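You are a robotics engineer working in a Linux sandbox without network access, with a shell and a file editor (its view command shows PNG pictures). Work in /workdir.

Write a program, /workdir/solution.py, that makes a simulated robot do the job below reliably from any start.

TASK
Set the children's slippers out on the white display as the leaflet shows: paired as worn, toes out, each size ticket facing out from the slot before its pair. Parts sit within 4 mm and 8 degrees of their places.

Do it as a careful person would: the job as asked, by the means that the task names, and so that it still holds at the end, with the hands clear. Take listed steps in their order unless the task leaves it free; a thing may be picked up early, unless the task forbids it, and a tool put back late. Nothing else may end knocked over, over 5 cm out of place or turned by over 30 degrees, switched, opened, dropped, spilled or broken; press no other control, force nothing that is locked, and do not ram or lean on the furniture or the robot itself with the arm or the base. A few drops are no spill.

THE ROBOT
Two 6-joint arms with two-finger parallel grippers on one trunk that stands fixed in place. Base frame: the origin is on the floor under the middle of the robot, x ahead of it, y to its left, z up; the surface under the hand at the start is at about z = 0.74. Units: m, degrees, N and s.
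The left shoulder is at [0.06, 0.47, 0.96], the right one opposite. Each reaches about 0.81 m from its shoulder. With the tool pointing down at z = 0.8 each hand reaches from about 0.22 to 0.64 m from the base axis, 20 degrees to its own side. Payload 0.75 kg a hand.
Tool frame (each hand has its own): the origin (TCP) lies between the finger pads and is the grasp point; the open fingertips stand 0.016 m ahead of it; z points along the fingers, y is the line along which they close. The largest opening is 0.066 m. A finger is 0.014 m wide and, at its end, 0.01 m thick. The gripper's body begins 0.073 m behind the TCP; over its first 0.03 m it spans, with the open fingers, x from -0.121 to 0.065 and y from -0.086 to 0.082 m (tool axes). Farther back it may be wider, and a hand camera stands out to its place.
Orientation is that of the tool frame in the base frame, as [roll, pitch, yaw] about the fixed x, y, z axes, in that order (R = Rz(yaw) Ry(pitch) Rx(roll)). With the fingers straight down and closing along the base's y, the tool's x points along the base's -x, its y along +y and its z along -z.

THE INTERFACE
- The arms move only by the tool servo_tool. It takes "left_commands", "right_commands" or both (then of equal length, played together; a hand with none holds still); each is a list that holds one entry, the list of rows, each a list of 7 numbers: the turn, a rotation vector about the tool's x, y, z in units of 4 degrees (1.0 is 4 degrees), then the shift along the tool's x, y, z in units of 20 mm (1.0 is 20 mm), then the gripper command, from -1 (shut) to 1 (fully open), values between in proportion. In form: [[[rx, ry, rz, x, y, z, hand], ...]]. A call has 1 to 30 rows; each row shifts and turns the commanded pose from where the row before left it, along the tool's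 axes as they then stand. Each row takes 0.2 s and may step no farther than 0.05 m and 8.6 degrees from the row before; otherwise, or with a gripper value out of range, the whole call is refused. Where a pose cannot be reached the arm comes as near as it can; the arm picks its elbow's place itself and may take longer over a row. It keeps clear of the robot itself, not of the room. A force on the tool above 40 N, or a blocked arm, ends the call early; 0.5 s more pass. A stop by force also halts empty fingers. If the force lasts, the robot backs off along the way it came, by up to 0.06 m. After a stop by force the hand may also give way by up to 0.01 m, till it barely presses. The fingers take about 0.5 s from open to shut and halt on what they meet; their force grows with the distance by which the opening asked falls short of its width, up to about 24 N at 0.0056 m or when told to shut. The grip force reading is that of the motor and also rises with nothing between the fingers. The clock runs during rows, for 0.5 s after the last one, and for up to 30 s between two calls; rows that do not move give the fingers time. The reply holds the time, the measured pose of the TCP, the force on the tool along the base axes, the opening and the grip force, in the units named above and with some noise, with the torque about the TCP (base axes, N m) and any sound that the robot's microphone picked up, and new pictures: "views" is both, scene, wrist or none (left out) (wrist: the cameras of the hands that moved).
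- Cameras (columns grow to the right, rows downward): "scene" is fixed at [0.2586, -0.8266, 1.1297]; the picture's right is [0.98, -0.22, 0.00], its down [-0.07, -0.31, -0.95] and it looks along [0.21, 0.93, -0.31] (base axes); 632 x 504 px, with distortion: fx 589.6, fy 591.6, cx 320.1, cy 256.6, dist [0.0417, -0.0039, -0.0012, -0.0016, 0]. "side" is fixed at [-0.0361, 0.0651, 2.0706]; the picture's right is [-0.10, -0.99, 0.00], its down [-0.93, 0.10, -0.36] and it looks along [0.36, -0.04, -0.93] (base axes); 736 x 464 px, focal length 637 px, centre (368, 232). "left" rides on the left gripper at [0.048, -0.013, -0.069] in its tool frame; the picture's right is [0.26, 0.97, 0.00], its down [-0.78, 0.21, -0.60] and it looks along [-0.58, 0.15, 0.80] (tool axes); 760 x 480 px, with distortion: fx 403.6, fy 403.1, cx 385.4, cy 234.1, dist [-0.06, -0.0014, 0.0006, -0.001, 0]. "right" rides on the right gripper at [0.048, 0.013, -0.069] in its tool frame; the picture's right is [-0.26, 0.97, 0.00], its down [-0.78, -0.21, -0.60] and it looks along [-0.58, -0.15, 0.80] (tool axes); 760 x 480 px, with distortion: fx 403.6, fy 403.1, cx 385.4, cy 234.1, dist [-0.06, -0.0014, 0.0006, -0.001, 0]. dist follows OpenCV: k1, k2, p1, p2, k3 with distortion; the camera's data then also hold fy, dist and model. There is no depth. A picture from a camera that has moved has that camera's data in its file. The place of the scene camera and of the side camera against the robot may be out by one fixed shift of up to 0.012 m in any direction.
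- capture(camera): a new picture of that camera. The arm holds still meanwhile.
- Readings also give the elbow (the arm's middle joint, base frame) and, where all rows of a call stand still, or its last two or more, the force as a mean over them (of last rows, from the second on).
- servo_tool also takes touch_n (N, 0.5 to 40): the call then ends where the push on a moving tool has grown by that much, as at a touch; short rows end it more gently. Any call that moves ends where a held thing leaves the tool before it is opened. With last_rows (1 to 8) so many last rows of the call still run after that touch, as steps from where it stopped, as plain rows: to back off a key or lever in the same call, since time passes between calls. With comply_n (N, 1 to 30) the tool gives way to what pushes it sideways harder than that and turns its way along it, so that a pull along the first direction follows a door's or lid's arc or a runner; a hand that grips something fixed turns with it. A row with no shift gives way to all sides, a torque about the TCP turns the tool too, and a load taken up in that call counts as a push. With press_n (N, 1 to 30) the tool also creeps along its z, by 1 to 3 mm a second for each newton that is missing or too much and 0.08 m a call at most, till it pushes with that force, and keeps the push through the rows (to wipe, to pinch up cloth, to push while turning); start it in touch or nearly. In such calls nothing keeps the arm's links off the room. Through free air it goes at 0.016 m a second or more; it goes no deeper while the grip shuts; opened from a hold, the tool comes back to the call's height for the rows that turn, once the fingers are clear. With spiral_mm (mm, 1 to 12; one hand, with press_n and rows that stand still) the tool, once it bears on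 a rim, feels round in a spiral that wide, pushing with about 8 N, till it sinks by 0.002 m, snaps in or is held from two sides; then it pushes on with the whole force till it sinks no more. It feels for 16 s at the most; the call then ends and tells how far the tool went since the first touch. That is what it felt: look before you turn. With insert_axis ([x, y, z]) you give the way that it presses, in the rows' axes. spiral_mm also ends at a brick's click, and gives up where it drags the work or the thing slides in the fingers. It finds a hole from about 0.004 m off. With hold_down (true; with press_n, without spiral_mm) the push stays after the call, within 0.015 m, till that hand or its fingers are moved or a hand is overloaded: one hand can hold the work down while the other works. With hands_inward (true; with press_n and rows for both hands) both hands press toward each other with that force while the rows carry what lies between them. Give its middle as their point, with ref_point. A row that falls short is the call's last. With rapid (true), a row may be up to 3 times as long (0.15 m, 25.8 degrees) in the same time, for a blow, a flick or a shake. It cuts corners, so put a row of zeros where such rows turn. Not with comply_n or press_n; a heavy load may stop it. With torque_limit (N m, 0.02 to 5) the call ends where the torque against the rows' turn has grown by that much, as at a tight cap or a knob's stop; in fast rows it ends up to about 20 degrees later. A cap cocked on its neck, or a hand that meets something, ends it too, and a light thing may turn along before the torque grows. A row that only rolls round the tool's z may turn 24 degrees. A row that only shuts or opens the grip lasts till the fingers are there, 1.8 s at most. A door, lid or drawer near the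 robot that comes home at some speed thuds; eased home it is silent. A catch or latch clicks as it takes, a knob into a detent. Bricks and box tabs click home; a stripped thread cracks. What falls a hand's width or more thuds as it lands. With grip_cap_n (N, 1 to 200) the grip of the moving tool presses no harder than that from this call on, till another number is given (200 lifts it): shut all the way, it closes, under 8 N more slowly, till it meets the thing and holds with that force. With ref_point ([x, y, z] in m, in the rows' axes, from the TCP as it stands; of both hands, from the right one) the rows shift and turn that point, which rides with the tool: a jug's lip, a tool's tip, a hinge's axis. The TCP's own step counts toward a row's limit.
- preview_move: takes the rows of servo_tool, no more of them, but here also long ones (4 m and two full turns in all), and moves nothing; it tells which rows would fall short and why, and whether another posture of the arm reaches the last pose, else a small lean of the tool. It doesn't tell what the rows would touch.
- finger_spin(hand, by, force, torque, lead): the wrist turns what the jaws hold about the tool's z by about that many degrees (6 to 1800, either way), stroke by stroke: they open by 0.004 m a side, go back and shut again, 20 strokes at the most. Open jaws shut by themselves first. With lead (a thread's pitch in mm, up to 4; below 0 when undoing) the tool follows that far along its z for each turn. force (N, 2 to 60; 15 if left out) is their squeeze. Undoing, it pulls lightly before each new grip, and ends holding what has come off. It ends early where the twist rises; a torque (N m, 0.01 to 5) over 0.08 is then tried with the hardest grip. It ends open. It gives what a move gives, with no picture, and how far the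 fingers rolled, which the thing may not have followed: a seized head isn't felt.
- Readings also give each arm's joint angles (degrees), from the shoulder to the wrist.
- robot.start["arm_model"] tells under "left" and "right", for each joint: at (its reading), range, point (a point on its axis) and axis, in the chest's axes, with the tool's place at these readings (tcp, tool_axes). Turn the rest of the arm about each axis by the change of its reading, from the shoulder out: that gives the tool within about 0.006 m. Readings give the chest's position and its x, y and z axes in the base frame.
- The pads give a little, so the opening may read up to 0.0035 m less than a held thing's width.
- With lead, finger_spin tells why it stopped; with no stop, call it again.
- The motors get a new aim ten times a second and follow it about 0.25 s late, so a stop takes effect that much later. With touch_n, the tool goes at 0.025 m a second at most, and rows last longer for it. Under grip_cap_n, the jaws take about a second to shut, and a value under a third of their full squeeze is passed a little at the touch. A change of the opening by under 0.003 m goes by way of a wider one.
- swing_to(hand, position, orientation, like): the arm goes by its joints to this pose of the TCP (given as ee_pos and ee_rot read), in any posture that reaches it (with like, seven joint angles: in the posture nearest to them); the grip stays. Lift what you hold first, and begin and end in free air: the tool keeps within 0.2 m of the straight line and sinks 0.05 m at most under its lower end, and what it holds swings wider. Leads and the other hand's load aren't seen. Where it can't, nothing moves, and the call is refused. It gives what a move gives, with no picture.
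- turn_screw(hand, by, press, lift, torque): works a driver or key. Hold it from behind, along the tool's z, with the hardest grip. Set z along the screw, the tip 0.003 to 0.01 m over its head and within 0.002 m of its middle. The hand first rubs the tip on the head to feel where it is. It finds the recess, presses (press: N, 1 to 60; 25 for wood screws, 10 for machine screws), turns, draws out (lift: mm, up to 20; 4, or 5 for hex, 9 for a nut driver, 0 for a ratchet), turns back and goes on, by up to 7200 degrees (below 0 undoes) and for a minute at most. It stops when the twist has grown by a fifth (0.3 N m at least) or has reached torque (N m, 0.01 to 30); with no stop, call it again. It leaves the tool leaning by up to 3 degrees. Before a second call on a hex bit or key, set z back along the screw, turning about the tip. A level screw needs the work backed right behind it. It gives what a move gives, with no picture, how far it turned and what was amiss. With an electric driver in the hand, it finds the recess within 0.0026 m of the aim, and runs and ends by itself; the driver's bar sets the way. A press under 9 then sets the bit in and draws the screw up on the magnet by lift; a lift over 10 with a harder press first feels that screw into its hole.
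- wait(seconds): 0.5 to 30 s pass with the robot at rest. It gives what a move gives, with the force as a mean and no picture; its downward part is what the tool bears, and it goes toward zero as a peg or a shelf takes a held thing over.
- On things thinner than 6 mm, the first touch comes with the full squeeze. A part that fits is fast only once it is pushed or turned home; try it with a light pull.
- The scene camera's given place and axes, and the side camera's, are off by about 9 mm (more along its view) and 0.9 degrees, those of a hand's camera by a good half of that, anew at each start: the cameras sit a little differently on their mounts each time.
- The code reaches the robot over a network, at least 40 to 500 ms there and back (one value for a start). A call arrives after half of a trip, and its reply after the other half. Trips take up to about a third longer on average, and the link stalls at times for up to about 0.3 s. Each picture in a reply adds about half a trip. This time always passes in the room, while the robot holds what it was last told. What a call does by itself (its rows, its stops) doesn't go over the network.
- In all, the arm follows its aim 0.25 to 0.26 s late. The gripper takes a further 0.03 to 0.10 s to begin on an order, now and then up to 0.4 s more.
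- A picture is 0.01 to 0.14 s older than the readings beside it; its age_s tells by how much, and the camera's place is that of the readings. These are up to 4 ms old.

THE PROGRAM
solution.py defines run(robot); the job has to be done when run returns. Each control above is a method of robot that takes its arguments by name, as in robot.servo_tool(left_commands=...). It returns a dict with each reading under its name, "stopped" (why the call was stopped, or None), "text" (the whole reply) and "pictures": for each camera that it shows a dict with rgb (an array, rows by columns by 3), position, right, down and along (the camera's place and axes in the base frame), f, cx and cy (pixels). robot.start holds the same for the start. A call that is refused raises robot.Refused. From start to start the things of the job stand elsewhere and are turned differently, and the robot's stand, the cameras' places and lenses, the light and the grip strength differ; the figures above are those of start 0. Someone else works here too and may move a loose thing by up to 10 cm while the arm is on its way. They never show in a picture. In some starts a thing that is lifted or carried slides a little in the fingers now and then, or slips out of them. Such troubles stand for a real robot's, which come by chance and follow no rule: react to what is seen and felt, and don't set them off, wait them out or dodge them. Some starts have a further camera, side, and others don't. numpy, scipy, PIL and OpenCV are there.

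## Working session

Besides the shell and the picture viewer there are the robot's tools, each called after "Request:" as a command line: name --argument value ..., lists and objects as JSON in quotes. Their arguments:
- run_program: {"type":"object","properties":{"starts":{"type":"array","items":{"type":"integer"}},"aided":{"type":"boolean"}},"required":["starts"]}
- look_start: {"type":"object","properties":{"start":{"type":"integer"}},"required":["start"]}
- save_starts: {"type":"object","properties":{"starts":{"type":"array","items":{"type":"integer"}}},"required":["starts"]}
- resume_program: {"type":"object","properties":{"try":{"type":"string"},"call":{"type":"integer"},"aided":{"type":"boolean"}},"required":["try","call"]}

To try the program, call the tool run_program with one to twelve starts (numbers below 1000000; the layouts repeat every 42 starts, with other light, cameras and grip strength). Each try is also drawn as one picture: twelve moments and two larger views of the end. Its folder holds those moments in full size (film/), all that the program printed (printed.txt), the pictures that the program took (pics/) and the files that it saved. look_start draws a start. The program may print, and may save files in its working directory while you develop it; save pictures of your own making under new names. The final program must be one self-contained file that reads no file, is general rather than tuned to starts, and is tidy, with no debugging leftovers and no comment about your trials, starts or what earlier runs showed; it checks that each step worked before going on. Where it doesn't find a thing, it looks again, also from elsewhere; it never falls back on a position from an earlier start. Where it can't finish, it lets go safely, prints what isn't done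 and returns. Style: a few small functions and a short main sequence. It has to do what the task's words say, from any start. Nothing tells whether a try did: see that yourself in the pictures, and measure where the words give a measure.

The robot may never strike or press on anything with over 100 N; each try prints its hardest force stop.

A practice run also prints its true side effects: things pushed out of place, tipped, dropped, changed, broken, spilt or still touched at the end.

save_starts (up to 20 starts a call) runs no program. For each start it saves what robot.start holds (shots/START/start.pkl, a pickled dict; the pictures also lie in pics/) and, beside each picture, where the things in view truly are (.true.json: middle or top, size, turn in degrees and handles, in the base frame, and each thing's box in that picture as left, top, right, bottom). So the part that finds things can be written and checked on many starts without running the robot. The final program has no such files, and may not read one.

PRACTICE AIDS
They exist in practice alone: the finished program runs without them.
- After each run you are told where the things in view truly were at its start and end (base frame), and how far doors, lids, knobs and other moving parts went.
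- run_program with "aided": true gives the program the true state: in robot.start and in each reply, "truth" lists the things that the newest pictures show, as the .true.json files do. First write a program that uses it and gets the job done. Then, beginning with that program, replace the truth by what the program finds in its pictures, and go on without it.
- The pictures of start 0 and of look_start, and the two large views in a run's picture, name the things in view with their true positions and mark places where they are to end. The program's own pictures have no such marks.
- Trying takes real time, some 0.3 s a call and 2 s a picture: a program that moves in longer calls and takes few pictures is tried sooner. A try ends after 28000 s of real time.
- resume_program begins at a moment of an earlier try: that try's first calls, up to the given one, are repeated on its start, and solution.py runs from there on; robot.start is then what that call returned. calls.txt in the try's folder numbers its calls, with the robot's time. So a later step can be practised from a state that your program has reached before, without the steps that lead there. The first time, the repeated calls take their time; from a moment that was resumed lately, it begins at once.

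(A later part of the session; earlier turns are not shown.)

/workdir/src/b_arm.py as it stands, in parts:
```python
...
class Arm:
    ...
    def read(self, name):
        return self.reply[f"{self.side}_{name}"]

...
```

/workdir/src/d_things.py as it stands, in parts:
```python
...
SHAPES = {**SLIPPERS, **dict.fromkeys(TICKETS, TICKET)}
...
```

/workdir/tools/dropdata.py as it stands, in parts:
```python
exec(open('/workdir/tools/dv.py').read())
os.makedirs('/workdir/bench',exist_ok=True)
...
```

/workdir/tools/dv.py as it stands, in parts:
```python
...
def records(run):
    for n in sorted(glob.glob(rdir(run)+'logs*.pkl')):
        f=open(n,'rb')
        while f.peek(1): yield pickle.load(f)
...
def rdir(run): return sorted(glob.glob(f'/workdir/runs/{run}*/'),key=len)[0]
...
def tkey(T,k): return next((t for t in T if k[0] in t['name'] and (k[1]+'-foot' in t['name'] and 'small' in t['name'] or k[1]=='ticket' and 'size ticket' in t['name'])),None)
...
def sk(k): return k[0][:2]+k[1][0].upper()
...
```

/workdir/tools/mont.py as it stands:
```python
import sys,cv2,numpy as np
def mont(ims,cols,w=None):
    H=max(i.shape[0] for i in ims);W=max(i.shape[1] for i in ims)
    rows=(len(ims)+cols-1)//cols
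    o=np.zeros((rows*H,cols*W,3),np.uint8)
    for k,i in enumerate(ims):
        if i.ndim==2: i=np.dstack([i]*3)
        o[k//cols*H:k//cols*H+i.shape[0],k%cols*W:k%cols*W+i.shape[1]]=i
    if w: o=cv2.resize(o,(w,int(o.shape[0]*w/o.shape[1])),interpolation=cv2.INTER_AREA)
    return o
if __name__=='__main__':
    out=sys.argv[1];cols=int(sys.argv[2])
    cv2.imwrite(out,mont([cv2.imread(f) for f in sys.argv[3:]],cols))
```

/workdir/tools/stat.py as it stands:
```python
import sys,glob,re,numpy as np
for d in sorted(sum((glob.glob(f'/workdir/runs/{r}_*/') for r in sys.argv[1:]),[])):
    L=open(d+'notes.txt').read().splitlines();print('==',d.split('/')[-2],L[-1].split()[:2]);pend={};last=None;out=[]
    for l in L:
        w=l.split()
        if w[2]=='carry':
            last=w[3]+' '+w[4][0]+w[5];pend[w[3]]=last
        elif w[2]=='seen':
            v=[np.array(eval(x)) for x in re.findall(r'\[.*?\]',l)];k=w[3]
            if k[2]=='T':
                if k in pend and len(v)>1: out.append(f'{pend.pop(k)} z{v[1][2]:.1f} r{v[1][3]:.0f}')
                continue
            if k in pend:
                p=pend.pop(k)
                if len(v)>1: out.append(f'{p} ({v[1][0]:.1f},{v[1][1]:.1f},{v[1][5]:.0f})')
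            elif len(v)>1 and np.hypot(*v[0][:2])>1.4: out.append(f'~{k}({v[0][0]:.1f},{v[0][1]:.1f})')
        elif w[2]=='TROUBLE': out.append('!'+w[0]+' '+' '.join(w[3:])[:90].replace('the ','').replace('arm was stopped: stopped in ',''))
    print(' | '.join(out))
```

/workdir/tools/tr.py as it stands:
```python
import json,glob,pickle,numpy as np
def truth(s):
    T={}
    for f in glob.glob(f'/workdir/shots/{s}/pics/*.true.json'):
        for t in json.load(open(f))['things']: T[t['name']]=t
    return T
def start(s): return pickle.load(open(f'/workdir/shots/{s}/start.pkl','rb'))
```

Request:
run_program --starts '[46,50,51,52,55,56,58,62]' --aided true

```text
start 46: the program ran to its end; ended at 1212 s after 661 calls; force stops 0; side effects: none; picture: runs/031_start46/film.png
truly, at the start (base frame, m): small right-foot pink mule middle [0.369, 0.266, 0.765], turned -93.0 degrees; small left-foot pink mule middle [0.377, -0.024, 0.765], turned 98.0 degrees; pink size ticket middle [0.706, -0.323, 0.767], turned -98.0 degrees; small right-foot purple rabbit slipper middle [0.382, -0.218, 0.768], turned 87.0 degrees; small left-foot purple rabbit slipper middle [0.374, 0.073, 0.768], turned -84.0 degrees; purple size ticket middle [0.634, -0.313, 0.767], turned -98.0 degrees; small right-foot black cat slipper middle [0.379, -0.121, 0.769], turned -91.0 degrees; small left-foot black cat slipper middle [0.366, 0.363, 0.77], turned 96.0 degrees; black size ticket middle [0.741, -0.328, 0.767], turned -98.0 degrees; small right-foot grey bear slipper middle [0.371, 0.17, 0.773], turned 90.0 degrees; small left-foot grey bear slipper middle [0.385, -0.315, 0.773], turned -86.0 degrees; grey size ticket middle [0.67, -0.318, 0.767], turned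 -98.0 degrees; long carton tray middle [0.375, 0.024, 0.753], turned -88.0 degrees; red-dot baby slipper middle [0.36, 0.475, 0.756], turned -87.0 degrees
truly, at the end (base frame, m): small right-foot pink mule middle [0.603, 0.348, 0.791], turned -96.0 degrees; small left-foot pink mule middle [0.604, 0.275, 0.791], turned -85.0 degrees; pink size ticket middle [0.507, 0.312, 0.765], turned -90.0 degrees; small right-foot purple rabbit slipper middle [0.605, 0.192, 0.794], turned -93.0 degrees; small left-foot purple rabbit slipper middle [0.604, 0.118, 0.794], turned -87.0 degrees; purple size ticket middle [0.506, 0.154, 0.765], turned -90.0 degrees; small right-foot black cat slipper middle [0.605, 0.035, 0.795], turned -93.0 degrees; small left-foot black cat slipper middle [0.606, -0.04, 0.796], turned -86.0 degrees; black size ticket middle [0.507, -0.004, 0.765], turned -90.0 degrees; small right-foot grey bear slipper middle [0.606, -0.123, 0.799], turned -93.0 degrees; small left-foot grey bear slipper middle [0.605, -0.199, 0.799], turned -89.0 degrees; grey size ticket middle [0.506, -0.162, 0.765], turned -90.0 degrees; yellow scent wick middle [0.41, -0.55, 0.762], turned 90.0 degrees; red-dot baby slipper middle [0.36, 0.475, 0.756], turned -87.0 degrees; pink gift box right front ear middle [0.312, 0.633, 0.741], turned to -0.0 degrees (shut 90.0, open 0.0); green scent jar middle [0.4, -0.64, 0.77], turned -91.0 degrees
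truly, parts that move: pink gift box right front ear turns from 90 (shut) to 0 (open) degrees: -0 at the start, -0 to -0 on the way, -0 at the end; pink gift box right inner wall turns from 90 (shut) to 0 (open) degrees: 0 at the start, 0 to 0 on the way, 0 at the end; pink gift box right wall top turns from 90 (shut) to 0 (open) degrees: 0 at the start, 0 to 0 on the way, 0 at the end; pink gift box right back ear turns from 90 (shut) to 0 (open) degrees: 0 at the start, 0 to 0 on the way, 0 at the end; pink gift box right outer wall turns from 90 (shut) to 0 (open) degrees: 0 at the start, 0 to 0 on the way, 0 at the end; pink gift box right lid wing turns from 90 (shut) to 0 (open) degrees: 0 at the start, 0 to 0 on the way, 0 at the end
All slippers and tickets are in place.

start 50: the program ran to its end; ended at 1378 s after 690 calls; force stops 0; side effects: none; picture: runs/031_start50/film.png
truly, at the start (base frame, m): small right-foot pink mule middle [0.38, 0.206, 0.765], turned -96.0 degrees; small left-foot pink mule middle [0.374, -0.085, 0.765], turned 95.0 degrees; pink size ticket middle [0.696, -0.382, 0.767], turned -86.0 degrees; small right-foot purple rabbit slipper middle [0.37, -0.278, 0.768], turned 84.0 degrees; small left-foot purple rabbit slipper middle [0.376, 0.013, 0.768], turned -87.0 degrees; purple size ticket middle [0.624, -0.388, 0.767], turned -86.0 degrees; small right-foot black cat slipper middle [0.372, -0.181, 0.769], turned -94.0 degrees; small left-foot black cat slipper middle [0.383, 0.303, 0.77], turned 93.0 degrees; black size ticket middle [0.732, -0.38, 0.767], turned -86.0 degrees; small right-foot grey bear slipper middle [0.378, 0.11, 0.773], turned 87.0 degrees; small left-foot grey bear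 slipper middle [0.368, -0.375, 0.773], turned -89.0 degrees; grey size ticket middle [0.66, -0.385, 0.767], turned -86.0 degrees; green scent jar middle [0.4, -0.69, 0.77], turned -91.0 degrees; yellow scent wick middle [0.41, -0.6, 0.762], turned 90.0 degrees; long carton tray middle [0.375, -0.036, 0.753], turned -91.0 degrees; yellow scent jar middle [0.495, -0.69, 0.77], turned -80.0 degrees
truly, at the end (base frame, m): small right-foot pink mule middle [0.605, 0.299, 0.791], turned -96.0 degrees; small left-foot pink mule middle [0.606, 0.224, 0.791], turned -84.0 degrees; pink size ticket middle [0.506, 0.262, 0.765], turned -90.0 degrees; small right-foot purple rabbit slipper middle [0.605, 0.141, 0.794], turned -94.0 degrees; small left-foot purple rabbit slipper middle [0.605, 0.066, 0.794], turned -87.0 degrees; purple size ticket middle [0.507, 0.104, 0.765], turned -90.0 degrees; small right-foot black cat slipper middle [0.605, -0.016, 0.795], turned -93.0 degrees; small left-foot black cat slipper middle [0.605, -0.092, 0.796], turned -86.0 degrees; black size ticket middle [0.506, -0.054, 0.765], turned -90.0 degrees; small right-foot grey bear slipper middle [0.604, -0.173, 0.799], turned -92.0 degrees; small left-foot grey bear slipper middle [0.606, -0.25, 0.799], turned -88.0 degrees; grey size ticket middle [0.506, -0.212, 0.765], turned -90.0 degrees; pink gift box right front ear middle [0.312, 0.583, 0.741], turned to -0.0 degrees (shut 90.0, open 0.0); yellow scent wick middle [0.41, -0.6, 0.762], turned 90.0 degrees; red-dot baby slipper middle [0.36, 0.425, 0.756], turned -87.0 degrees; pink gift box right wall top middle [0.403, 0.542, 0.741], turned to 0.0 degrees (shut 90.0, open 0.0)
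truly, parts that move: pink gift box right front ear turns from 90 (shut) to 0 (open) degrees: -0 at the start, -0 to -0 on the way, -0 at the end; pink gift box right wall top turns from 90 (shut) to 0 (open) degrees: 0 at the start, 0 to 0 on the way, 0 at the end; pink gift box right inner wall turns from 90 (shut) to 0 (open) degrees: 0 at the start, 0 to 0 on the way, 0 at the end; pink gift box right outer wall turns from 90 (shut) to 0 (open) degrees: 0 at the start, 0 to 0 on the way, 0 at the end; pink gift box right back ear turns from 90 (shut) to 0 (open) degrees: 0 at the start, 0 to 0 on the way, 0 at the end; pink gift box right lid wing turns from 90 (shut) to 0 (open) degrees: 0 at the start, 0 to 0 on the way, 0 at the end
All slippers and tickets are in place.

start 51: the program ran to its end; ended at 1465 s after 795 calls; force stops 0; side effects: none; picture: runs/031_start51/film.png
truly, at the start (base frame, m): small right-foot pink mule middle [0.37, 0.238, 0.765], turned -94.0 degrees; small left-foot pink mule middle [0.377, -0.053, 0.765], turned 97.0 degrees; pink size ticket middle [0.66, -0.313, 0.767], turned -92.0 degrees; small right-foot purple rabbit slipper middle [0.381, -0.246, 0.768], turned 86.0 degrees; small left-foot purple rabbit slipper middle [0.374, 0.045, 0.768], turned -85.0 degrees; purple size ticket middle [0.588, -0.311, 0.767], turned -92.0 degrees; small right-foot black cat slipper middle [0.379, -0.15, 0.769], turned -92.0 degrees; small left-foot black cat slipper middle [0.367, 0.335, 0.77], turned 95.0 degrees; black size ticket middle [0.696, -0.315, 0.767], turned -92.0 degrees; small right-foot grey bear slipper middle [0.372, 0.142, 0.773], turned 89.0 degrees; small left-foot grey bear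 slipper middle [0.384, -0.343, 0.773], turned -87.0 degrees; grey size ticket middle [0.624, -0.312, 0.767], turned -92.0 degrees; long carton tray middle [0.375, -0.004, 0.753], turned -89.0 degrees; ticket holder middle [0.642, -0.313, 0.75], turned -92.0 degrees; red-dot baby slipper middle [0.36, 0.475, 0.756], turned -87.0 degrees
truly, at the end (base frame, m): small right-foot pink mule middle [0.604, 0.349, 0.791], turned -95.0 degrees; small left-foot pink mule middle [0.605, 0.275, 0.791], turned -83.0 degrees; pink size ticket middle [0.507, 0.312, 0.765], turned -90.0 degrees; small right-foot purple rabbit slipper middle [0.604, 0.192, 0.794], turned -93.0 degrees; small left-foot purple rabbit slipper middle [0.606, 0.117, 0.794], turned -87.0 degrees; purple size ticket middle [0.507, 0.154, 0.765], turned -90.0 degrees; small right-foot black cat slipper middle [0.606, 0.035, 0.795], turned -93.0 degrees; small left-foot black cat slipper middle [0.606, -0.042, 0.796], turned -87.0 degrees; black size ticket middle [0.506, -0.004, 0.765], turned -90.0 degrees; small right-foot grey bear slipper middle [0.606, -0.126, 0.799], turned -93.0 degrees; small left-foot grey bear slipper middle [0.605, -0.198, 0.799], turned -88.0 degrees; grey size ticket middle [0.506, -0.162, 0.765], turned -90.0 degrees; red-dot baby slipper middle [0.36, 0.475, 0.756], turned -87.0 degrees; yellow scent wick middle [0.41, -0.55, 0.762], turned 90.0 degrees; pink gift box right front ear middle [0.312, 0.633, 0.741], turned to -0.0 degrees (shut 90.0, open 0.0); pink gift box right inner wall middle [0.403, 0.559, 0.741], turned to 0.0 degrees (shut 90.0, open 0.0)
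truly, parts that move: pink gift box right front ear turns from 90 (shut) to 0 (open) degrees: -0 at the start, -0 to -0 on the way, -0 at the end; pink gift box right inner wall turns from 90 (shut) to 0 (open) degrees: 0 at the start, 0 to 0 on the way, 0 at the end; pink gift box right wall top turns from 90 (shut) to 0 (open) degrees: 0 at the start, 0 to 0 on the way, 0 at the end; pink gift box right back ear turns from 90 (shut) to 0 (open) degrees: 0 at the start, 0 to 0 on the way, 0 at the end; pink gift box right outer wall turns from 90 (shut) to 0 (open) degrees: 0 at the start, 0 to 0 on the way, 0 at the end; pink gift box right lid wing turns from 90 (shut) to 0 (open) degrees: 0 at the start, 0 to 0 on the way, 0 at the end
Setback: the right arm was stopped: stopped in row 30 (right hand): the held thing left the tool; the commanded pose is now the measured one.
Setback: the left arm was stopped: stopped in row 9 (left hand): the held thing left the tool; the commanded pose is now the measured one.
Setback: the left arm was stopped: stopped in row 19 (left hand): the held thing left the tool; the commanded pose is now the measured one.
Setback: the left arm was stopped: stopped in row 9 (left hand): the held thing left the tool; the commanded pose is now the measured one.
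All slippers and tickets are in place.

start 52: the program ran to its end; ended at 1497 s after 721 calls; force stops 0; side effects: none; picture: runs/031_start52/film.png
truly, at the start (base frame, m): small right-foot pink mule middle [0.371, 0.285, 0.765], turned -95.0 degrees; small left-foot pink mule middle [0.369, -0.006, 0.765], turned 96.0 degrees; pink size ticket middle [0.583, -0.287, 0.767], turned -90.0 degrees; small right-foot purple rabbit slipper middle [0.367, -0.199, 0.768], turned 85.0 degrees; small left-foot purple rabbit slipper middle [0.369, 0.092, 0.768], turned -86.0 degrees; purple size ticket middle [0.511, -0.286, 0.767], turned -90.0 degrees; small right-foot black cat slipper middle [0.368, -0.103, 0.769], turned -93.0 degrees; small left-foot black cat slipper middle [0.372, 0.382, 0.77], turned 94.0 degrees; black size ticket middle [0.619, -0.287, 0.767], turned -90.0 degrees; small right-foot grey bear slipper middle [0.37, 0.189, 0.773], turned 88.0 degrees; small left-foot grey bear slipper middle [0.366, -0.296, 0.773], turned -88.0 degrees; grey size ticket middle [0.547, -0.287, 0.767], turned -90.0 degrees; long carton tray middle [0.369, 0.043, 0.753], turned -90.0 degrees; red-dot baby slipper middle [0.36, 0.525, 0.756], turned -87.0 degrees; ticket holder middle [0.565, -0.287, 0.75], turned -90.0 degrees; slipper leaflet middle [0.843, 0.236, 0.873], turned -90.0 degrees
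truly, at the end (base frame, m): small right-foot pink mule middle [0.604, 0.399, 0.791], turned -96.0 degrees; small left-foot pink mule middle [0.606, 0.325, 0.791], turned -84.0 degrees; pink size ticket middle [0.507, 0.362, 0.765], turned -90.0 degrees; small right-foot purple rabbit slipper middle [0.605, 0.243, 0.794], turned -94.0 degrees; small left-foot purple rabbit slipper middle [0.605, 0.167, 0.794], turned -87.0 degrees; purple size ticket middle [0.507, 0.204, 0.765], turned -90.0 degrees; small right-foot black cat slipper middle [0.606, 0.085, 0.795], turned -92.0 degrees; small left-foot black cat slipper middle [0.604, 0.009, 0.796], turned -87.0 degrees; black size ticket middle [0.507, 0.046, 0.765], turned -90.0 degrees; small right-foot grey bear slipper middle [0.605, -0.073, 0.799], turned -93.0 degrees; small left-foot grey bear slipper middle [0.606, -0.148, 0.799], turned -89.0 degrees; grey size ticket middle [0.506, -0.112, 0.765], turned -90.0 degrees; red-dot baby slipper middle [0.36, 0.525, 0.756], turned -87.0 degrees; green scent jar middle [0.4, -0.59, 0.77], turned -91.0 degrees; yellow scent wick middle [0.41, -0.5, 0.762], turned 90.0 degrees; pink gift box right inner wall middle [0.403, 0.609, 0.741], turned to 0.0 degrees (shut 90.0, open 0.0)
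truly, parts that move: pink gift box right inner wall turns from 90 (shut) to 0 (open) degrees: 0 at the start, 0 to 0 on the way, 0 at the end; pink gift box right front ear turns from 90 (shut) to 0 (open) degrees: -0 at the start, -0 to -0 on the way, -0 at the end; pink gift box right wall top turns from 90 (shut) to 0 (open) degrees: 0 at the start, 0 to 0 on the way, 0 at the end; pink gift box right outer wall turns from 90 (shut) to 0 (open) degrees: 0 at the start, 0 to 0 on the way, 0 at the end
Setback: the left arm was stopped: stopped in row 10 (left hand): the held thing left the tool; the commanded pose is now the measured one.
All slippers and tickets are in place.

start 55: the program ran to its end; ended at 1371 s after 724 calls; force stops 0; side effects: none; picture: runs/031_start55/film.png
truly, at the start (base frame, m): small right-foot pink mule middle [0.388, 0.238, 0.765], turned -94.0 degrees; small left-foot pink mule middle [0.394, -0.053, 0.765], turned 97.0 degrees; pink size ticket middle [0.657, -0.348, 0.767], turned -89.0 degrees; small right-foot purple rabbit slipper middle [0.397, -0.246, 0.768], turned 86.0 degrees; small left-foot purple rabbit slipper middle [0.392, 0.044, 0.768], turned -85.0 degrees; purple size ticket middle [0.585, -0.349, 0.767], turned -89.0 degrees; small right-foot black cat slipper middle [0.395, -0.15, 0.769], turned -92.0 degrees; small left-foot black cat slipper middle [0.386, 0.335, 0.77], turned 95.0 degrees; black size ticket middle [0.693, -0.347, 0.767], turned -89.0 degrees; small right-foot grey bear slipper middle [0.39, 0.142, 0.773], turned 89.0 degrees; small left-foot grey bear slipper middle [0.399, -0.343, 0.773], turned -87.0 degrees; grey size ticket middle [0.621, -0.349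, 0.767], turned -89.0 degrees; long carton tray middle [0.393, -0.004, 0.753], turned -89.0 degrees; red-dot baby slipper middle [0.36, 0.475, 0.756], turned -87.0 degrees
truly, at the end (base frame, m): small right-foot pink mule middle [0.606, 0.348, 0.791], turned -96.0 degrees; small left-foot pink mule middle [0.604, 0.275, 0.791], turned -84.0 degrees; pink size ticket middle [0.506, 0.312, 0.765], turned -90.0 degrees; small right-foot purple rabbit slipper middle [0.605, 0.192, 0.794], turned -93.0 degrees; small left-foot purple rabbit slipper middle [0.605, 0.116, 0.794], turned -86.0 degrees; purple size ticket middle [0.507, 0.154, 0.765], turned -90.0 degrees; small right-foot black cat slipper middle [0.604, 0.033, 0.795], turned -93.0 degrees; small left-foot black cat slipper middle [0.605, -0.043, 0.796], turned -86.0 degrees; black size ticket middle [0.506, -0.004, 0.765], turned -90.0 degrees; small right-foot grey bear slipper middle [0.607, -0.125, 0.799], turned -93.0 degrees; small left-foot grey bear slipper middle [0.605, -0.2, 0.799], turned -89.0 degrees; grey size ticket middle [0.506, -0.162, 0.765], turned -90.0 degrees; red-dot baby slipper middle [0.36, 0.475, 0.756], turned -87.0 degrees; yellow scent wick middle [0.41, -0.55, 0.762], turned 90.0 degrees; pink gift box right front ear middle [0.312, 0.633, 0.741], turned to -0.0 degrees (shut 90.0, open 0.0); green scent jar middle [0.4, -0.64, 0.77], turned -91.0 degrees
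truly, parts that move: pink gift box right front ear turns from 90 (shut) to 0 (open) degrees: -0 at the start, -0 to -0 on the way, -0 at the end; pink gift box right inner wall turns from 90 (shut) to 0 (open) degrees: 0 at the start, 0 to 0 on the way, 0 at the end; pink gift box right wall top turns from 90 (shut) to 0 (open) degrees: 0 at the start, 0 to 0 on the way, 0 at the end; pink gift box right back ear turns from 90 (shut) to 0 (open) degrees: 0 at the start, 0 to 0 on the way, 0 at the end; pink gift box right outer wall turns from 90 (shut) to 0 (open) degrees: 0 at the start, 0 to 0 on the way, 0 at the end; pink gift box right lid wing turns from 90 (shut) to 0 (open) degrees: 0 at the start, 0 to 0 on the way, 0 at the end
All slippers and tickets are in place.

start 56: the program ran to its end; ended at 1550 s after 685 calls; force stops 0; side effects: none; picture: runs/031_start56/film.png
truly, at the start (base frame, m): small right-foot pink mule middle [0.391, 0.242, 0.765], turned -95.0 degrees; small left-foot pink mule middle [0.389, -0.049, 0.765], turned 96.0 degrees; pink size ticket middle [0.607, -0.365, 0.767], turned -95.0 degrees; small right-foot purple rabbit slipper middle [0.388, -0.243, 0.768], turned 85.0 degrees; small left-foot purple rabbit slipper middle [0.39, 0.048, 0.768], turned -86.0 degrees; purple size ticket middle [0.535, -0.36, 0.767], turned -95.0 degrees; small right-foot black cat slipper middle [0.388, -0.146, 0.769], turned -93.0 degrees; small left-foot black cat slipper middle [0.392, 0.339, 0.77], turned 94.0 degrees; black size ticket middle [0.643, -0.368, 0.767], turned -95.0 degrees; small right-foot grey bear slipper middle [0.39, 0.145, 0.773], turned 88.0 degrees; small left-foot grey bear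 slipper middle [0.387, -0.34, 0.773], turned -88.0 degrees; grey size ticket middle [0.571, -0.362, 0.767], turned -95.0 degrees; long carton tray middle [0.389, 0.0, 0.753], turned -90.0 degrees; ticket holder middle [0.589, -0.364, 0.75], turned -95.0 degrees
truly, at the end (base frame, m): small right-foot pink mule middle [0.605, 0.348, 0.791], turned -97.0 degrees; small left-foot pink mule middle [0.606, 0.274, 0.791], turned -84.0 degrees; pink size ticket middle [0.506, 0.312, 0.765], turned -90.0 degrees; small right-foot purple rabbit slipper middle [0.606, 0.19, 0.794], turned -93.0 degrees; small left-foot purple rabbit slipper middle [0.606, 0.116, 0.794], turned -87.0 degrees; purple size ticket middle [0.506, 0.154, 0.765], turned -90.0 degrees; small right-foot black cat slipper middle [0.604, 0.035, 0.795], turned -93.0 degrees; small left-foot black cat slipper middle [0.604, -0.042, 0.796], turned -87.0 degrees; black size ticket middle [0.506, -0.004, 0.765], turned -90.0 degrees; small right-foot grey bear slipper middle [0.605, -0.124, 0.799], turned -92.0 degrees; small left-foot grey bear slipper middle [0.606, -0.199, 0.799], turned -88.0 degrees; grey size ticket middle [0.507, -0.162, 0.765], turned -90.0 degrees; red-dot baby slipper middle [0.36, 0.475, 0.756], turned -87.0 degrees; yellow scent wick middle [0.41, -0.55, 0.762], turned 90.0 degrees; pink gift box right front ear middle [0.312, 0.633, 0.741], turned to -0.0 degrees (shut 90.0, open 0.0); green scent jar middle [0.4, -0.64, 0.77], turned -91.0 degrees
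truly, parts that move: pink gift box right front ear turns from 90 (shut) to 0 (open) degrees: -0 at the start, -0 to -0 on the way, -0 at the end; pink gift box right inner wall turns from 90 (shut) to 0 (open) degrees: 0 at the start, 0 to 0 on the way, 0 at the end; pink gift box right wall top turns from 90 (shut) to 0 (open) degrees: 0 at the start, 0 to 0 on the way, 0 at the end; pink gift box right back ear turns from 90 (shut) to 0 (open) degrees: 0 at the start, 0 to 0 on the way, 0 at the end; pink gift box right outer wall turns from 90 (shut) to 0 (open) degrees: 0 at the start, 0 to 0 on the way, 0 at the end; pink gift box right lid wing turns from 90 (shut) to 0 (open) degrees: 0 at the start, 0 to 0 on the way, 0 at the end
All slippers and tickets are in place.

start 58: the program ran to its end; ended at 1531 s after 758 calls; force stops 0; side effects: none; picture: runs/031_start58/film.png
truly, at the start (base frame, m): small right-foot pink mule middle [0.39, 0.268, 0.765], turned -97.0 degrees; small left-foot pink mule middle [0.381, -0.023, 0.765], turned 94.0 degrees; pink size ticket middle [0.735, -0.308, 0.767], turned -55.0 degrees; small right-foot purple rabbit slipper middle [0.374, -0.216, 0.768], turned 83.0 degrees; small left-foot purple rabbit slipper middle [0.384, 0.074, 0.768], turned -88.0 degrees; purple size ticket middle [0.676, -0.35, 0.767], turned -55.0 degrees; small right-foot black cat slipper middle [0.377, -0.12, 0.769], turned -95.0 degrees; small left-foot black cat slipper middle [0.393, 0.365, 0.77], turned 92.0 degrees; black size ticket middle [0.764, -0.288, 0.767], turned -55.0 degrees; small right-foot grey bear slipper middle [0.387, 0.172, 0.773], turned 86.0 degrees; small left-foot grey bear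 slipper middle [0.371, -0.313, 0.773], turned -90.0 degrees; grey size ticket middle [0.706, -0.329, 0.767], turned -55.0 degrees; long carton tray middle [0.382, 0.026, 0.753], turned -92.0 degrees
truly, at the end (base frame, m): small right-foot pink mule middle [0.604, 0.35, 0.791], turned -97.0 degrees; small left-foot pink mule middle [0.604, 0.276, 0.791], turned -84.0 degrees; pink size ticket middle [0.506, 0.313, 0.765], turned -90.0 degrees; small right-foot purple rabbit slipper middle [0.607, 0.192, 0.794], turned -93.0 degrees; small left-foot purple rabbit slipper middle [0.606, 0.118, 0.794], turned -87.0 degrees; purple size ticket middle [0.507, 0.154, 0.765], turned -90.0 degrees; small right-foot black cat slipper middle [0.605, 0.035, 0.795], turned -92.0 degrees; small left-foot black cat slipper middle [0.604, -0.04, 0.796], turned -86.0 degrees; black size ticket middle [0.507, -0.004, 0.765], turned -90.0 degrees; small right-foot grey bear slipper middle [0.606, -0.125, 0.799], turned -92.0 degrees; small left-foot grey bear slipper middle [0.606, -0.198, 0.799], turned -88.0 degrees; grey size ticket middle [0.506, -0.162, 0.765], turned -90.0 degrees; red-dot baby slipper middle [0.36, 0.475, 0.756], turned -87.0 degrees; yellow scent wick middle [0.41, -0.55, 0.762], turned 90.0 degrees; pink gift box right front ear middle [0.312, 0.633, 0.741], turned to -0.0 degrees (shut 90.0, open 0.0); green scent jar middle [0.4, -0.64, 0.77], turned -91.0 degrees
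truly, parts that move: pink gift box right front ear turns from 90 (shut) to 0 (open) degrees: -0 at the start, -0 to -0 on the way, -0 at the end; pink gift box right inner wall turns from 90 (shut) to 0 (open) degrees: 0 at the start, 0 to 0 on the way, 0 at the end; pink gift box right wall top turns from 90 (shut) to 0 (open) degrees: 0 at the start, 0 to 0 on the way, 0 at the end; pink gift box right back ear turns from 90 (shut) to 0 (open) degrees: 0 at the start, 0 to 0 on the way, 0 at the end; pink gift box right lid wing turns from 90 (shut) to 0 (open) degrees: 0 at the start, 0 to 0 on the way, 0 at the end; pink gift box right outer wall turns from 90 (shut) to 0 (open) degrees: 0 at the start, 0 to 0 on the way, 0 at the end
Setback: the left purple slipper is not well in the fingers.
Setback: the left arm was stopped: stopped in row 30 (left hand): the held thing left the tool; the commanded pose is now the measured one.
Setback: the left pink slipper is not where it was.
All slippers and tickets are in place.

start 62: the program ran to its end; ended at 1292 s after 686 calls; force stops 0; side effects: none; picture: runs/031_start62/film.png
truly, at the start (base frame, m): small right-foot pink mule middle [0.378, 0.286, 0.765], turned -94.0 degrees; small left-foot pink mule middle [0.383, -0.005, 0.765], turned 97.0 degrees; pink size ticket middle [0.616, -0.283, 0.767], turned -66.0 degrees; small right-foot purple rabbit slipper middle [0.387, -0.199, 0.768], turned 86.0 degrees; small left-foot purple rabbit slipper middle [0.381, 0.092, 0.768], turned -85.0 degrees; purple size ticket middle [0.55, -0.312, 0.767], turned -66.0 degrees; small right-foot black cat slipper middle [0.385, -0.102, 0.769], turned -92.0 degrees; small left-foot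 black cat slipper middle [0.376, 0.383, 0.77], turned 95.0 degrees; black size ticket middle [0.649, -0.268, 0.767], turned -66.0 degrees; small right-foot grey bear slipper middle [0.379, 0.189, 0.773], turned 89.0 degrees; small left-foot grey bear slipper middle [0.388, -0.296, 0.773], turned -87.0 degrees; grey size ticket middle [0.583, -0.298, 0.767], turned -66.0 degrees; long carton tray middle [0.382, 0.043, 0.753], turned -89.0 degrees; ticket holder middle [0.6, -0.29, 0.75], turned -66.0 degrees; red-dot baby slipper middle [0.36, 0.525, 0.756], turned -87.0 degrees
truly, at the end (base frame, m): small right-foot pink mule middle [0.604, 0.398, 0.791], turned -96.0 degrees; small left-foot pink mule middle [0.606, 0.324, 0.791], turned -84.0 degrees; pink size ticket middle [0.507, 0.362, 0.765], turned -90.0 degrees; small right-foot purple rabbit slipper middle [0.606, 0.242, 0.794], turned -94.0 degrees; small left-foot purple rabbit slipper middle [0.605, 0.166, 0.794], turned -87.0 degrees; purple size ticket middle [0.506, 0.204, 0.765], turned -90.0 degrees; small right-foot black cat slipper middle [0.606, 0.084, 0.795], turned -93.0 degrees; small left-foot black cat slipper middle [0.606, 0.009, 0.796], turned -87.0 degrees; black size ticket middle [0.506, 0.046, 0.765], turned -90.0 degrees; small right-foot grey bear slipper middle [0.605, -0.075, 0.799], turned -92.0 degrees; small left-foot grey bear slipper middle [0.604, -0.148, 0.799], turned -87.0 degrees; grey size ticket middle [0.507, -0.112, 0.765], turned -90.0 degrees; red-dot baby slipper middle [0.36, 0.525, 0.756], turned -87.0 degrees; green scent jar middle [0.4, -0.59, 0.77], turned -91.0 degrees; yellow scent wick middle [0.41, -0.5, 0.762], turned 90.0 degrees; pink gift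 box right inner wall middle [0.403, 0.609, 0.741], turned to 0.0 degrees (shut 90.0, open 0.0)
truly, parts that move: pink gift box right inner wall turns from 90 (shut) to 0 (open) degrees: 0 at the start, 0 to 0 on the way, 0 at the end; pink gift box right front ear turns from 90 (shut) to 0 (open) degrees: -0 at the start, -0 to -0 on the way, -0 at the end; pink gift box right wall top turns from 90 (shut) to 0 (open) degrees: 0 at the start, 0 to 0 on the way, 0 at the end
All slippers and tickets are in place.
```

```bash
cd /workdir; ls runs/031_start51 | tr '\n' ' '; python3 tools/stat.py 031
```

```text
calls.txt film film.png logs_00.pkl logs_01.pkl logs_02.pkl logs_03.pkl logs_04.pkl logs_05.pkl logs_06.pkl moves.pkl notes.txt pics printed.txt solution.py state.pkl states.pkl == 031_start46 ['660', '1207']
puL l24/6 (-0.7,-0.1,-0) | puR l12/0 (-1.0,-0.0,-0) | piL l0/0 (-0.9,-0.9,-0) | piR l0/0 (-1.3,-0.6,-0) | blR l34/12 (-0.3,1.3,-0) | blL r34/-6 (1.3,1.5,1) | grR r24/0 (0.8,1.6,-1) | grL r12/0 (0.1,0.1,-0) | puT l-30/0 z0.0 r0 | grT r-25/0 z0.4 r-0 | piT l-25/0 z0.3 r-0 | blT r-35/0 z0.2 r0
== 031_start50 ['689', '1373']
puL l34/6 (-0.3,-0.3,0) | puR l24/0 (-0.7,0.1,-0) | piL l12/0 (0.8,-0.6,0) | piR l0/0 (-1.0,0.1,-0) | blR r42/-12 (0.6,-0.2,0) | blL r24/-6 (0.5,-0.6,1) | grR r12/-6 (-1.6,0.4,-0) | grL r0/-6 (0.1,-0.5,0) | puT l-30/0 z-0.6 r0 | grT r-25/0 z0.1 r-0 | piT l-30/0 z0.4 r0 | blT r-30/0 z-0.1 r-0
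== 031_start51 ['794', '1460']
puL l24/0 (-4.7,-0.7,1) | puL l24/0 (0.6,0.9,-0) | !138 right row 30 (right hand): held thing left tool; t | puR l12/0 (-1.9,0.8,0) | piL l0/-6 (-0.1,0.7,1) | piR l0/0 (0.3,-0.9,-3) | !273 left row 9 (left hand): held thing left tool;  | !296 left row 19 (left hand): held thing left tool; the | blL r34/-6 (0.2,-0.5,1) | blR l34/6 (0.3,1.4,0) | !413 left row 9 (left hand): held thing left tool;  | grR r24/0 (0.4,-2.3,-1) | grL r12/-12 (0.1,0.7,0) | puT l-25/0 z1.4 r-0 | grT r-25/0 z0.2 r0 | piT l-25/0 z-0.1 r-0 | blT r-30/0 z0.4 r0 | ~piR(-1.7,0.7)
== 031_start52 ['719', '1486']
puL l12/6 (-0.7,0.1,-0) | puR l12/0 (-0.0,0.8,-0) | piL l0/0 (0.9,-0.4,0) | piR l0/0 (-1.0,-0.2,-0) | !220 left row 10 (left hand): held thing left tool; the | blL l42/18 (2.1,-1.9,0) | grR r34/-6 (0.3,0.8,-0) | blL l42/18 (-0.6,0.0,0) | blR l24/12 (0.8,1.4,1) | grL r12/-12 (1.3,1.2,-0) | puT l-25/0 z-0.2 r-0 | grT r-25/0 z0.2 r-0 | piT l-20/0 z-0.2 r0 | blT l-25/0 z0.3 r0
== 031_start55 ['723', '1365']
puL l24/0 (0.1,-0.4,0) | puR l12/0 (-0.4,0.2,0) | piL l0/0 (2.6,-0.6,0) | piL l12/0 (-1.1,0.1,0) | piR l0/0 (1.2,-0.5,-0) | blR l42/6 (-1.3,0.3,-0) | blL r34/-6 (-0.4,-1.1,1) | grR r24/0 (1.2,-0.3,-1) | grL r12/-6 (0.1,0.4,-0) | puT l-35/0 z-0.1 r-0 | grT r-25/0 z0.4 r0 | piT l-25/0 z0.3 r-0 | blT r-30/0 z0.9 r-0
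== 031_start56 ['684', '1544']
puL l24/0 (0.8,-0.5,-0) | puR l12/0 (1.4,-1.4,0) | piL l0/-6 (1.1,-1.0,0) | piR l0/0 (-0.8,-0.4,-1) | blL r34/-12 (-0.8,-0.2,-0) | blR l42/6 (-0.9,1.4,0) | grR r24/-6 (-0.2,-0.0,-0) | grL r12/-6 (0.6,0.7,0) | puT l-40/0 z0.2 r-0 | grT r-25/0 z0.2 r0 | piT l-25/0 z0.7 r-0 | blT r-35/0 z-0.2 r-0
== 031_start58 ['757', '1525']
!98 left purple slipper is not well in fingers | puL l24/0 (1.2,1.1,0) | puR l12/0 (0.8,0.2,0) | !191 left row 30 (left hand): held thing left tool; the | !212 left pink slipper is not where it was | piL l0/0 (-1.7,0.3,1) | piR l0/0 (-1.5,0.7,-0) | blR l34/12 (0.1,1.6,1) | blL r34/-12 (-0.4,1.4,1) | grR r24/0 (-2.1,0.8,-0) | grL r12/-6 (0.2,1.3,0) | puT l-30/0 z-0.0 r-0 | grT r-30/0 z0.4 r-0 | piT l-25/0 z0.2 r-0 | blT r-50/0 z0.2 r-0 | ~grR(0.7,1.9) | grR r34/6 (0.8,-1.9,0)
== 031_start62 ['684', '1282']
puL l12/0 (-0.3,0.0,-0) | puR l12/0 (-0.2,0.4,-0) | piL l0/0 (0.8,-0.3,-0) | piR l0/0 (-1.1,-0.1,-0) | blL l34/18 (1.1,0.2,1) | grR r34/0 (1.5,-0.1,0) | blR l24/12 (0.4,1.0,-0) | ~grR(2.4,1.1) | grL r12/-6 (-1.1,0.2,1) | ~grR(-4.0,-2.7) | puT l-30/0 z0.0 r-0 | grT r-25/0 z-0.2 r0 | piT l-20/0 z1.4 r-0 | blT l-30/0 z0.6 r-0
```

```bash
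cd /workdir; for s in 51 58; do echo == $s; grep -B3 -A5 TROUBLE runs/031_start$s/notes.txt | cut -c1-170; done
```

```text
== 51
128 236   seen puL change [0.6, 0.9, 0.0, 0.0, -0.0, -0.3] ERR [0.6, 0.9, 0.0, 0.0, -0.0, -0.3] True
132 249   seen puR change [0.5, 0.0, 0.1, 0.0, -0.0, -0.1]
132 249 carry puR right 12/0 [ 0.383 -0.245  0.747] -> [0.371 0.028 0.747]
138 266 TROUBLE the right arm was stopped: stopped in row 30 (right hand): the held thing left the tool; the commanded pose is now the measured one
139 267 look_for puR
152 285   found [ 0.401 -0.054  0.782] tilt 8
158 304   seen puR change [-0.9, 0.3, -0.2, -1.7, 1.6, -0.4]
158 304 carry puR right 12/0 [ 0.4   -0.054  0.782] -> [0.373 0.028 0.747]
174 335   seen puR change [-0.2, 2.7, -0.0, 0.0, 0.0, -0.6]
--
262 461   seen piL change [1.0, -0.3, 0.1, 0.0, -0.0, -0.4] ERR [0.9, 0.3, 0.2, -0.0, -0.0, 0.9] True
265 471   seen blL change [0.3, 0.4, 0.1, 0.0, 0.0, -0.1]
265 471 carry blL left 0/0 [0.362 0.338 0.745] -> [0.37  0.059 0.747]
273 485 TROUBLE the left arm was stopped: stopped in row 9 (left hand): the held thing left the tool; the commanded pose is now the measured one
274 486 look_for blL
287 500   found [0.365 0.335 0.743] tilt 2
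290 525   seen blL change [-0.7, -0.6, 2.8, 0.3, -1.6, -0.5]
290 525 carry blL left 0/0 [0.364 0.335 0.746] -> [0.371 0.059 0.747]
296 539 TROUBLE the left arm was stopped: stopped in row 19 (left hand): the held thing left the tool; the commanded pose is now the measured one
297 540 look_for blL
310 554   found [0.394 0.275 0.745] tilt 0
313 579   seen blL change [-0.4, 0.2, 0.2, 0.0, -0.0, -0.3]
313 579 carry blL left 0/0 [0.394 0.275 0.746] -> [0.371 0.059 0.747]
332 617   seen blL change [0.3, -2.8, -0.1, -0.0, 0.0, 0.1]
--
403 747   seen blL change [-0.0, 0.2, 0.1, -0.0, -0.0, -0.2] ERR [0.1, -0.3, -0.0, -0.0, -0.0, 0.4] True
407 766   seen grR change [0.4, -0.2, -0.2, 0.0, -0.0, 0.3]
407 766 carry grR left 0/0 [0.368 0.145 0.746] -> [0.37  0.044 0.747]
413 777 TROUBLE the left arm was stopped: stopped in row 9 (left hand): the held thing left the tool; the commanded pose is now the measured one
414 778 look_for grR
427 795   found [0.363 0.149 0.746] tilt 0
430 823   seen grR change [0.1, 0.1, 0.1, 0.0, -0.0, 0.1]
430 823 carry grR left 0/0 [0.363 0.149 0.746] -> [0.371 0.044 0.747]
447 859   seen grR change [0.8, -1.9, -0.0, 0.0, 0.0, 0.9]
== 58
83 152 12 things
87 193   seen puL change [-0.2, 0.7, 0.0, 0.0, 0.0, -0.1]
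87 193 carry puL left 24/0 [0.38  0.073 0.741] -> [0.601 0.116 0.765]
98 210 TROUBLE the left purple slipper is not well in the fingers
100 213 look_for puL
112 232   found [0.4   0.072 0.741] tilt 1
115 250   seen puL change [-0.7, 0.8, 0.1, 0.0, -0.0, 0.1]
115 250 carry puL left 24/0 [0.4   0.072 0.741] -> [0.601 0.116 0.765]
133 279   seen puL change [1.2, 1.1, -0.2, -0.0, -0.0, 0.2] ERR [1.2, 1.1, -0.2, -0.0, -0.0, 0.2] True
--
182 384   seen puL change [0.1, -0.0, 0.1, -0.0, 0.0, 0.1] ERR [1.2, 1.1, -0.2, -0.0, -0.0, 0.2] True
185 390   seen piL change [-0.7, -0.4, 0.0, 0.0, -0.0, -0.3]
185 390 carry piL left 0/-6 [ 0.382 -0.025  0.741] -> [0.601 0.274 0.766]
191 405 TROUBLE the left arm was stopped: stopped in row 30 (left hand): the held thing left the tool; the commanded pose is now the measured one
193 408 look_for piL
206 424   found [0.4   0.239 0.785] tilt 34
212 441 TROUBLE the left pink slipper is not where it was
212 441 look_for piL
224 459   found [0.513 0.359 0.774] tilt 14
230 484   seen piL change [-0.3, 2.2, -3.9, 1.8, 3.2, -0.9]
230 484 carry piL left 0/0 [0.512 0.361 0.77 ] -> [0.601 0.274 0.766]
248 511   seen piL change [-1.7, 0.3, -0.0, 0.0, 0.0, 0.6] ERR [-1.7, 0.3, -0.0, 0.0, 0.0, 0.6] True
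```

```bash
cd /workdir; cat > tools/cmp.py <<'E'
exec(open('/workdir/tools/dv.py').read())
# usage: cmp.py RUN KEYS  -> notes for these keys with the truth at that time
run=sys.argv[1];K={sk(k):k for k in SHAPES};TR=[(r['n'],r.get('truth') or []) for r in records(run) if r['tag']!='start']
for l in open(rdir(run)+'notes.txt'):
    w=l.split();k=next((x for x in w if x in sys.argv[2:]),None)
    if w[2]=='look_for': cur=k
    if w[2]=='found': k=cur
    if k:
        t=next((tkey(T,K[k]) for n,T in TR[::-1] if n<=int(w[0]) and tkey(T,K[k])),None)
        print(l.strip()[:150].replace('0.0','0').replace(', ',','),'| T',t and (t['centre'],t['yaw'],t.get('tilt')))
E
python3 tools/cmp.py 031_start58 piL grR; python3 tools/cmp.py 031_start62 grR
```

```text
185 390   seen piL change [-0.7,-0.4,0,0,-0,-0.3] | T ([0.385, -0.024, 0.765], 94.0, 0)
185 390 carry piL left 0/-6 [ 0.382 -025  0.741] -> [0.601 0.274 0.766] | T ([0.385, -0.024, 0.765], 94.0, 0)
193 408 look_for piL | T ([0.385, -0.024, 0.765], 94.0, 0)
206 424   found [0.4   0.239 0.785] tilt 34 | T ([0.521, 0.357, 0.796], -71.0, 15)
212 441 look_for piL | T ([0.521, 0.357, 0.796], -71.0, 15)
224 459   found [0.513 0.359 0.774] tilt 14 | T ([0.521, 0.357, 0.796], -71.0, 15)
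230 484   seen piL change [-0.3,2.2,-3.9,1.8,3.2,-0.9] | T ([0.521, 0.357, 0.796], -71.0, 15)
230 484 carry piL left 0/0 [0.512 0.361 0.77 ] -> [0.601 0.274 0.766] | T ([0.521, 0.357, 0.796], -71.0, 15)
248 511   seen piL change [-1.7,0.3,-0,0,0,0.6] ERR [-1.7,0.3,-0,0,0,0.6] True | T ([0.604, 0.276, 0.791], -84.0, 0)
281 562   seen piL change [-0.1,0.2,0,0,-0,0.1] ERR [-1.8,0.5,-0,0,0,0.6] True | T ([0.604, 0.276, 0.791], -84.0, 0)
366 766   seen grR change [0,-0.3,0,0,-0,0.1] | T ([0.391, 0.17, 0.773], 86.0, 0)
366 766 carry grR left 0/0 [0.387 0.168 0.741] -> [0.384 038 0.741] | T ([0.391, 0.17, 0.773], 86.0, 0)
384 806   seen grR change [2.6,0.9,-0.1,0,-0,-0.4] | T ([0.388, 0.039, 0.773], -94.0, 0)
384 806 carry grR right 24/0 [0.387 039 0.741] -> [ 0.602 -0.125  0.765] | T ([0.388, 0.039, 0.773], -94.0, 0)
408 848   seen grR change [-2.1,0.8,0.1,0,-0,-0.2] ERR [-2.1,0.8,0.1,0,-0,-0.2] True | T ([0.603, -0.123, 0.799], -92.0, 0)
430 886   seen grR change [0.1,0.1,-0,0,-0,0.4] ERR [-1.9,0.9,0.1,0,-0,0.2] True | T ([0.603, -0.123, 0.799], -92.0, 0)
654 1333   seen piL change [-0.1,0.4,0,-0,-0,-0] ERR [-1.9,1.0,0,0,0,0.6] True | T ([0.604, 0.276, 0.791], -84.0, 0)
685 1382   seen grR change [0.7,1.9,0,-0,0,-2.1] ERR [-1.2,2.8,0.1,-0,0,-1.9] False | T ([0.604, -0.121, 0.799], -94.0, 0)
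724 1473   seen grR change [-0.3,0.1,-0.1,0,-0,0.5] ERR [-1.5,2.8,0,-0,0,-1.4] False | T ([0.604, -0.121, 0.799], -94.0, 0)
724 1473 carry grR right 34/6 [ 0.601 -0.122  0.765] -> [ 0.602 -0.125  0.765] | T ([0.604, -0.121, 0.799], -94.0, 0)
751 1518   seen grR change [0.8,-1.9,0,0,0,0.1] ERR [0.8,-1.9,0,0,0,0.1] True | T ([0.606, -0.125, 0.799], -92.0, 0)
242 472   seen grR change [0.5,0.2,-0.2,-0,-0,0.3] | T ([0.379, 0.189, 0.773], 89.0, 0)
242 472 carry grR left 0/0 [0.376 0.187 0.744] -> [0.377 056 0.744] | T ([0.379, 0.189, 0.773], 89.0, 0)
259 509   seen grR change [-0.7,-1.2,-0,0,-0,0.4] | T ([0.382, 0.059, 0.773], -90.0, 0)
259 509 carry grR right 34/0 [0.376 055 0.744] -> [ 0.6   -079  0.771] | T ([0.382, 0.059, 0.773], -90.0, 0)
289 571   seen grR change [1.5,-0.1,0,-0,-0,0] ERR [1.5,-0.1,0,-0,-0,0] True | T ([0.605, -0.075, 0.799], -92.0, 0)
357 712   seen grR change [2.4,1.1,-0.2,0,0,-0.1] ERR [3.9,0.9,-0.1,0,0,-0] False | T ([0.605, -0.075, 0.799], -92.0, 0)
366 724   seen grR change [-4.0,-2.7,0.1,0,-0,0.6] ERR [-0.1,-1.8,-0.1,0,-0,0.5] True | T ([0.605, -0.075, 0.799], -92.0, 0)
649 1207   seen grR change [0.5,0.7,0.1,-0,-0,-0.4] ERR [0.4,-1.1,0,-0,-0,0.1] True | T ([0.605, -0.075, 0.799], -92.0, 0)
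```

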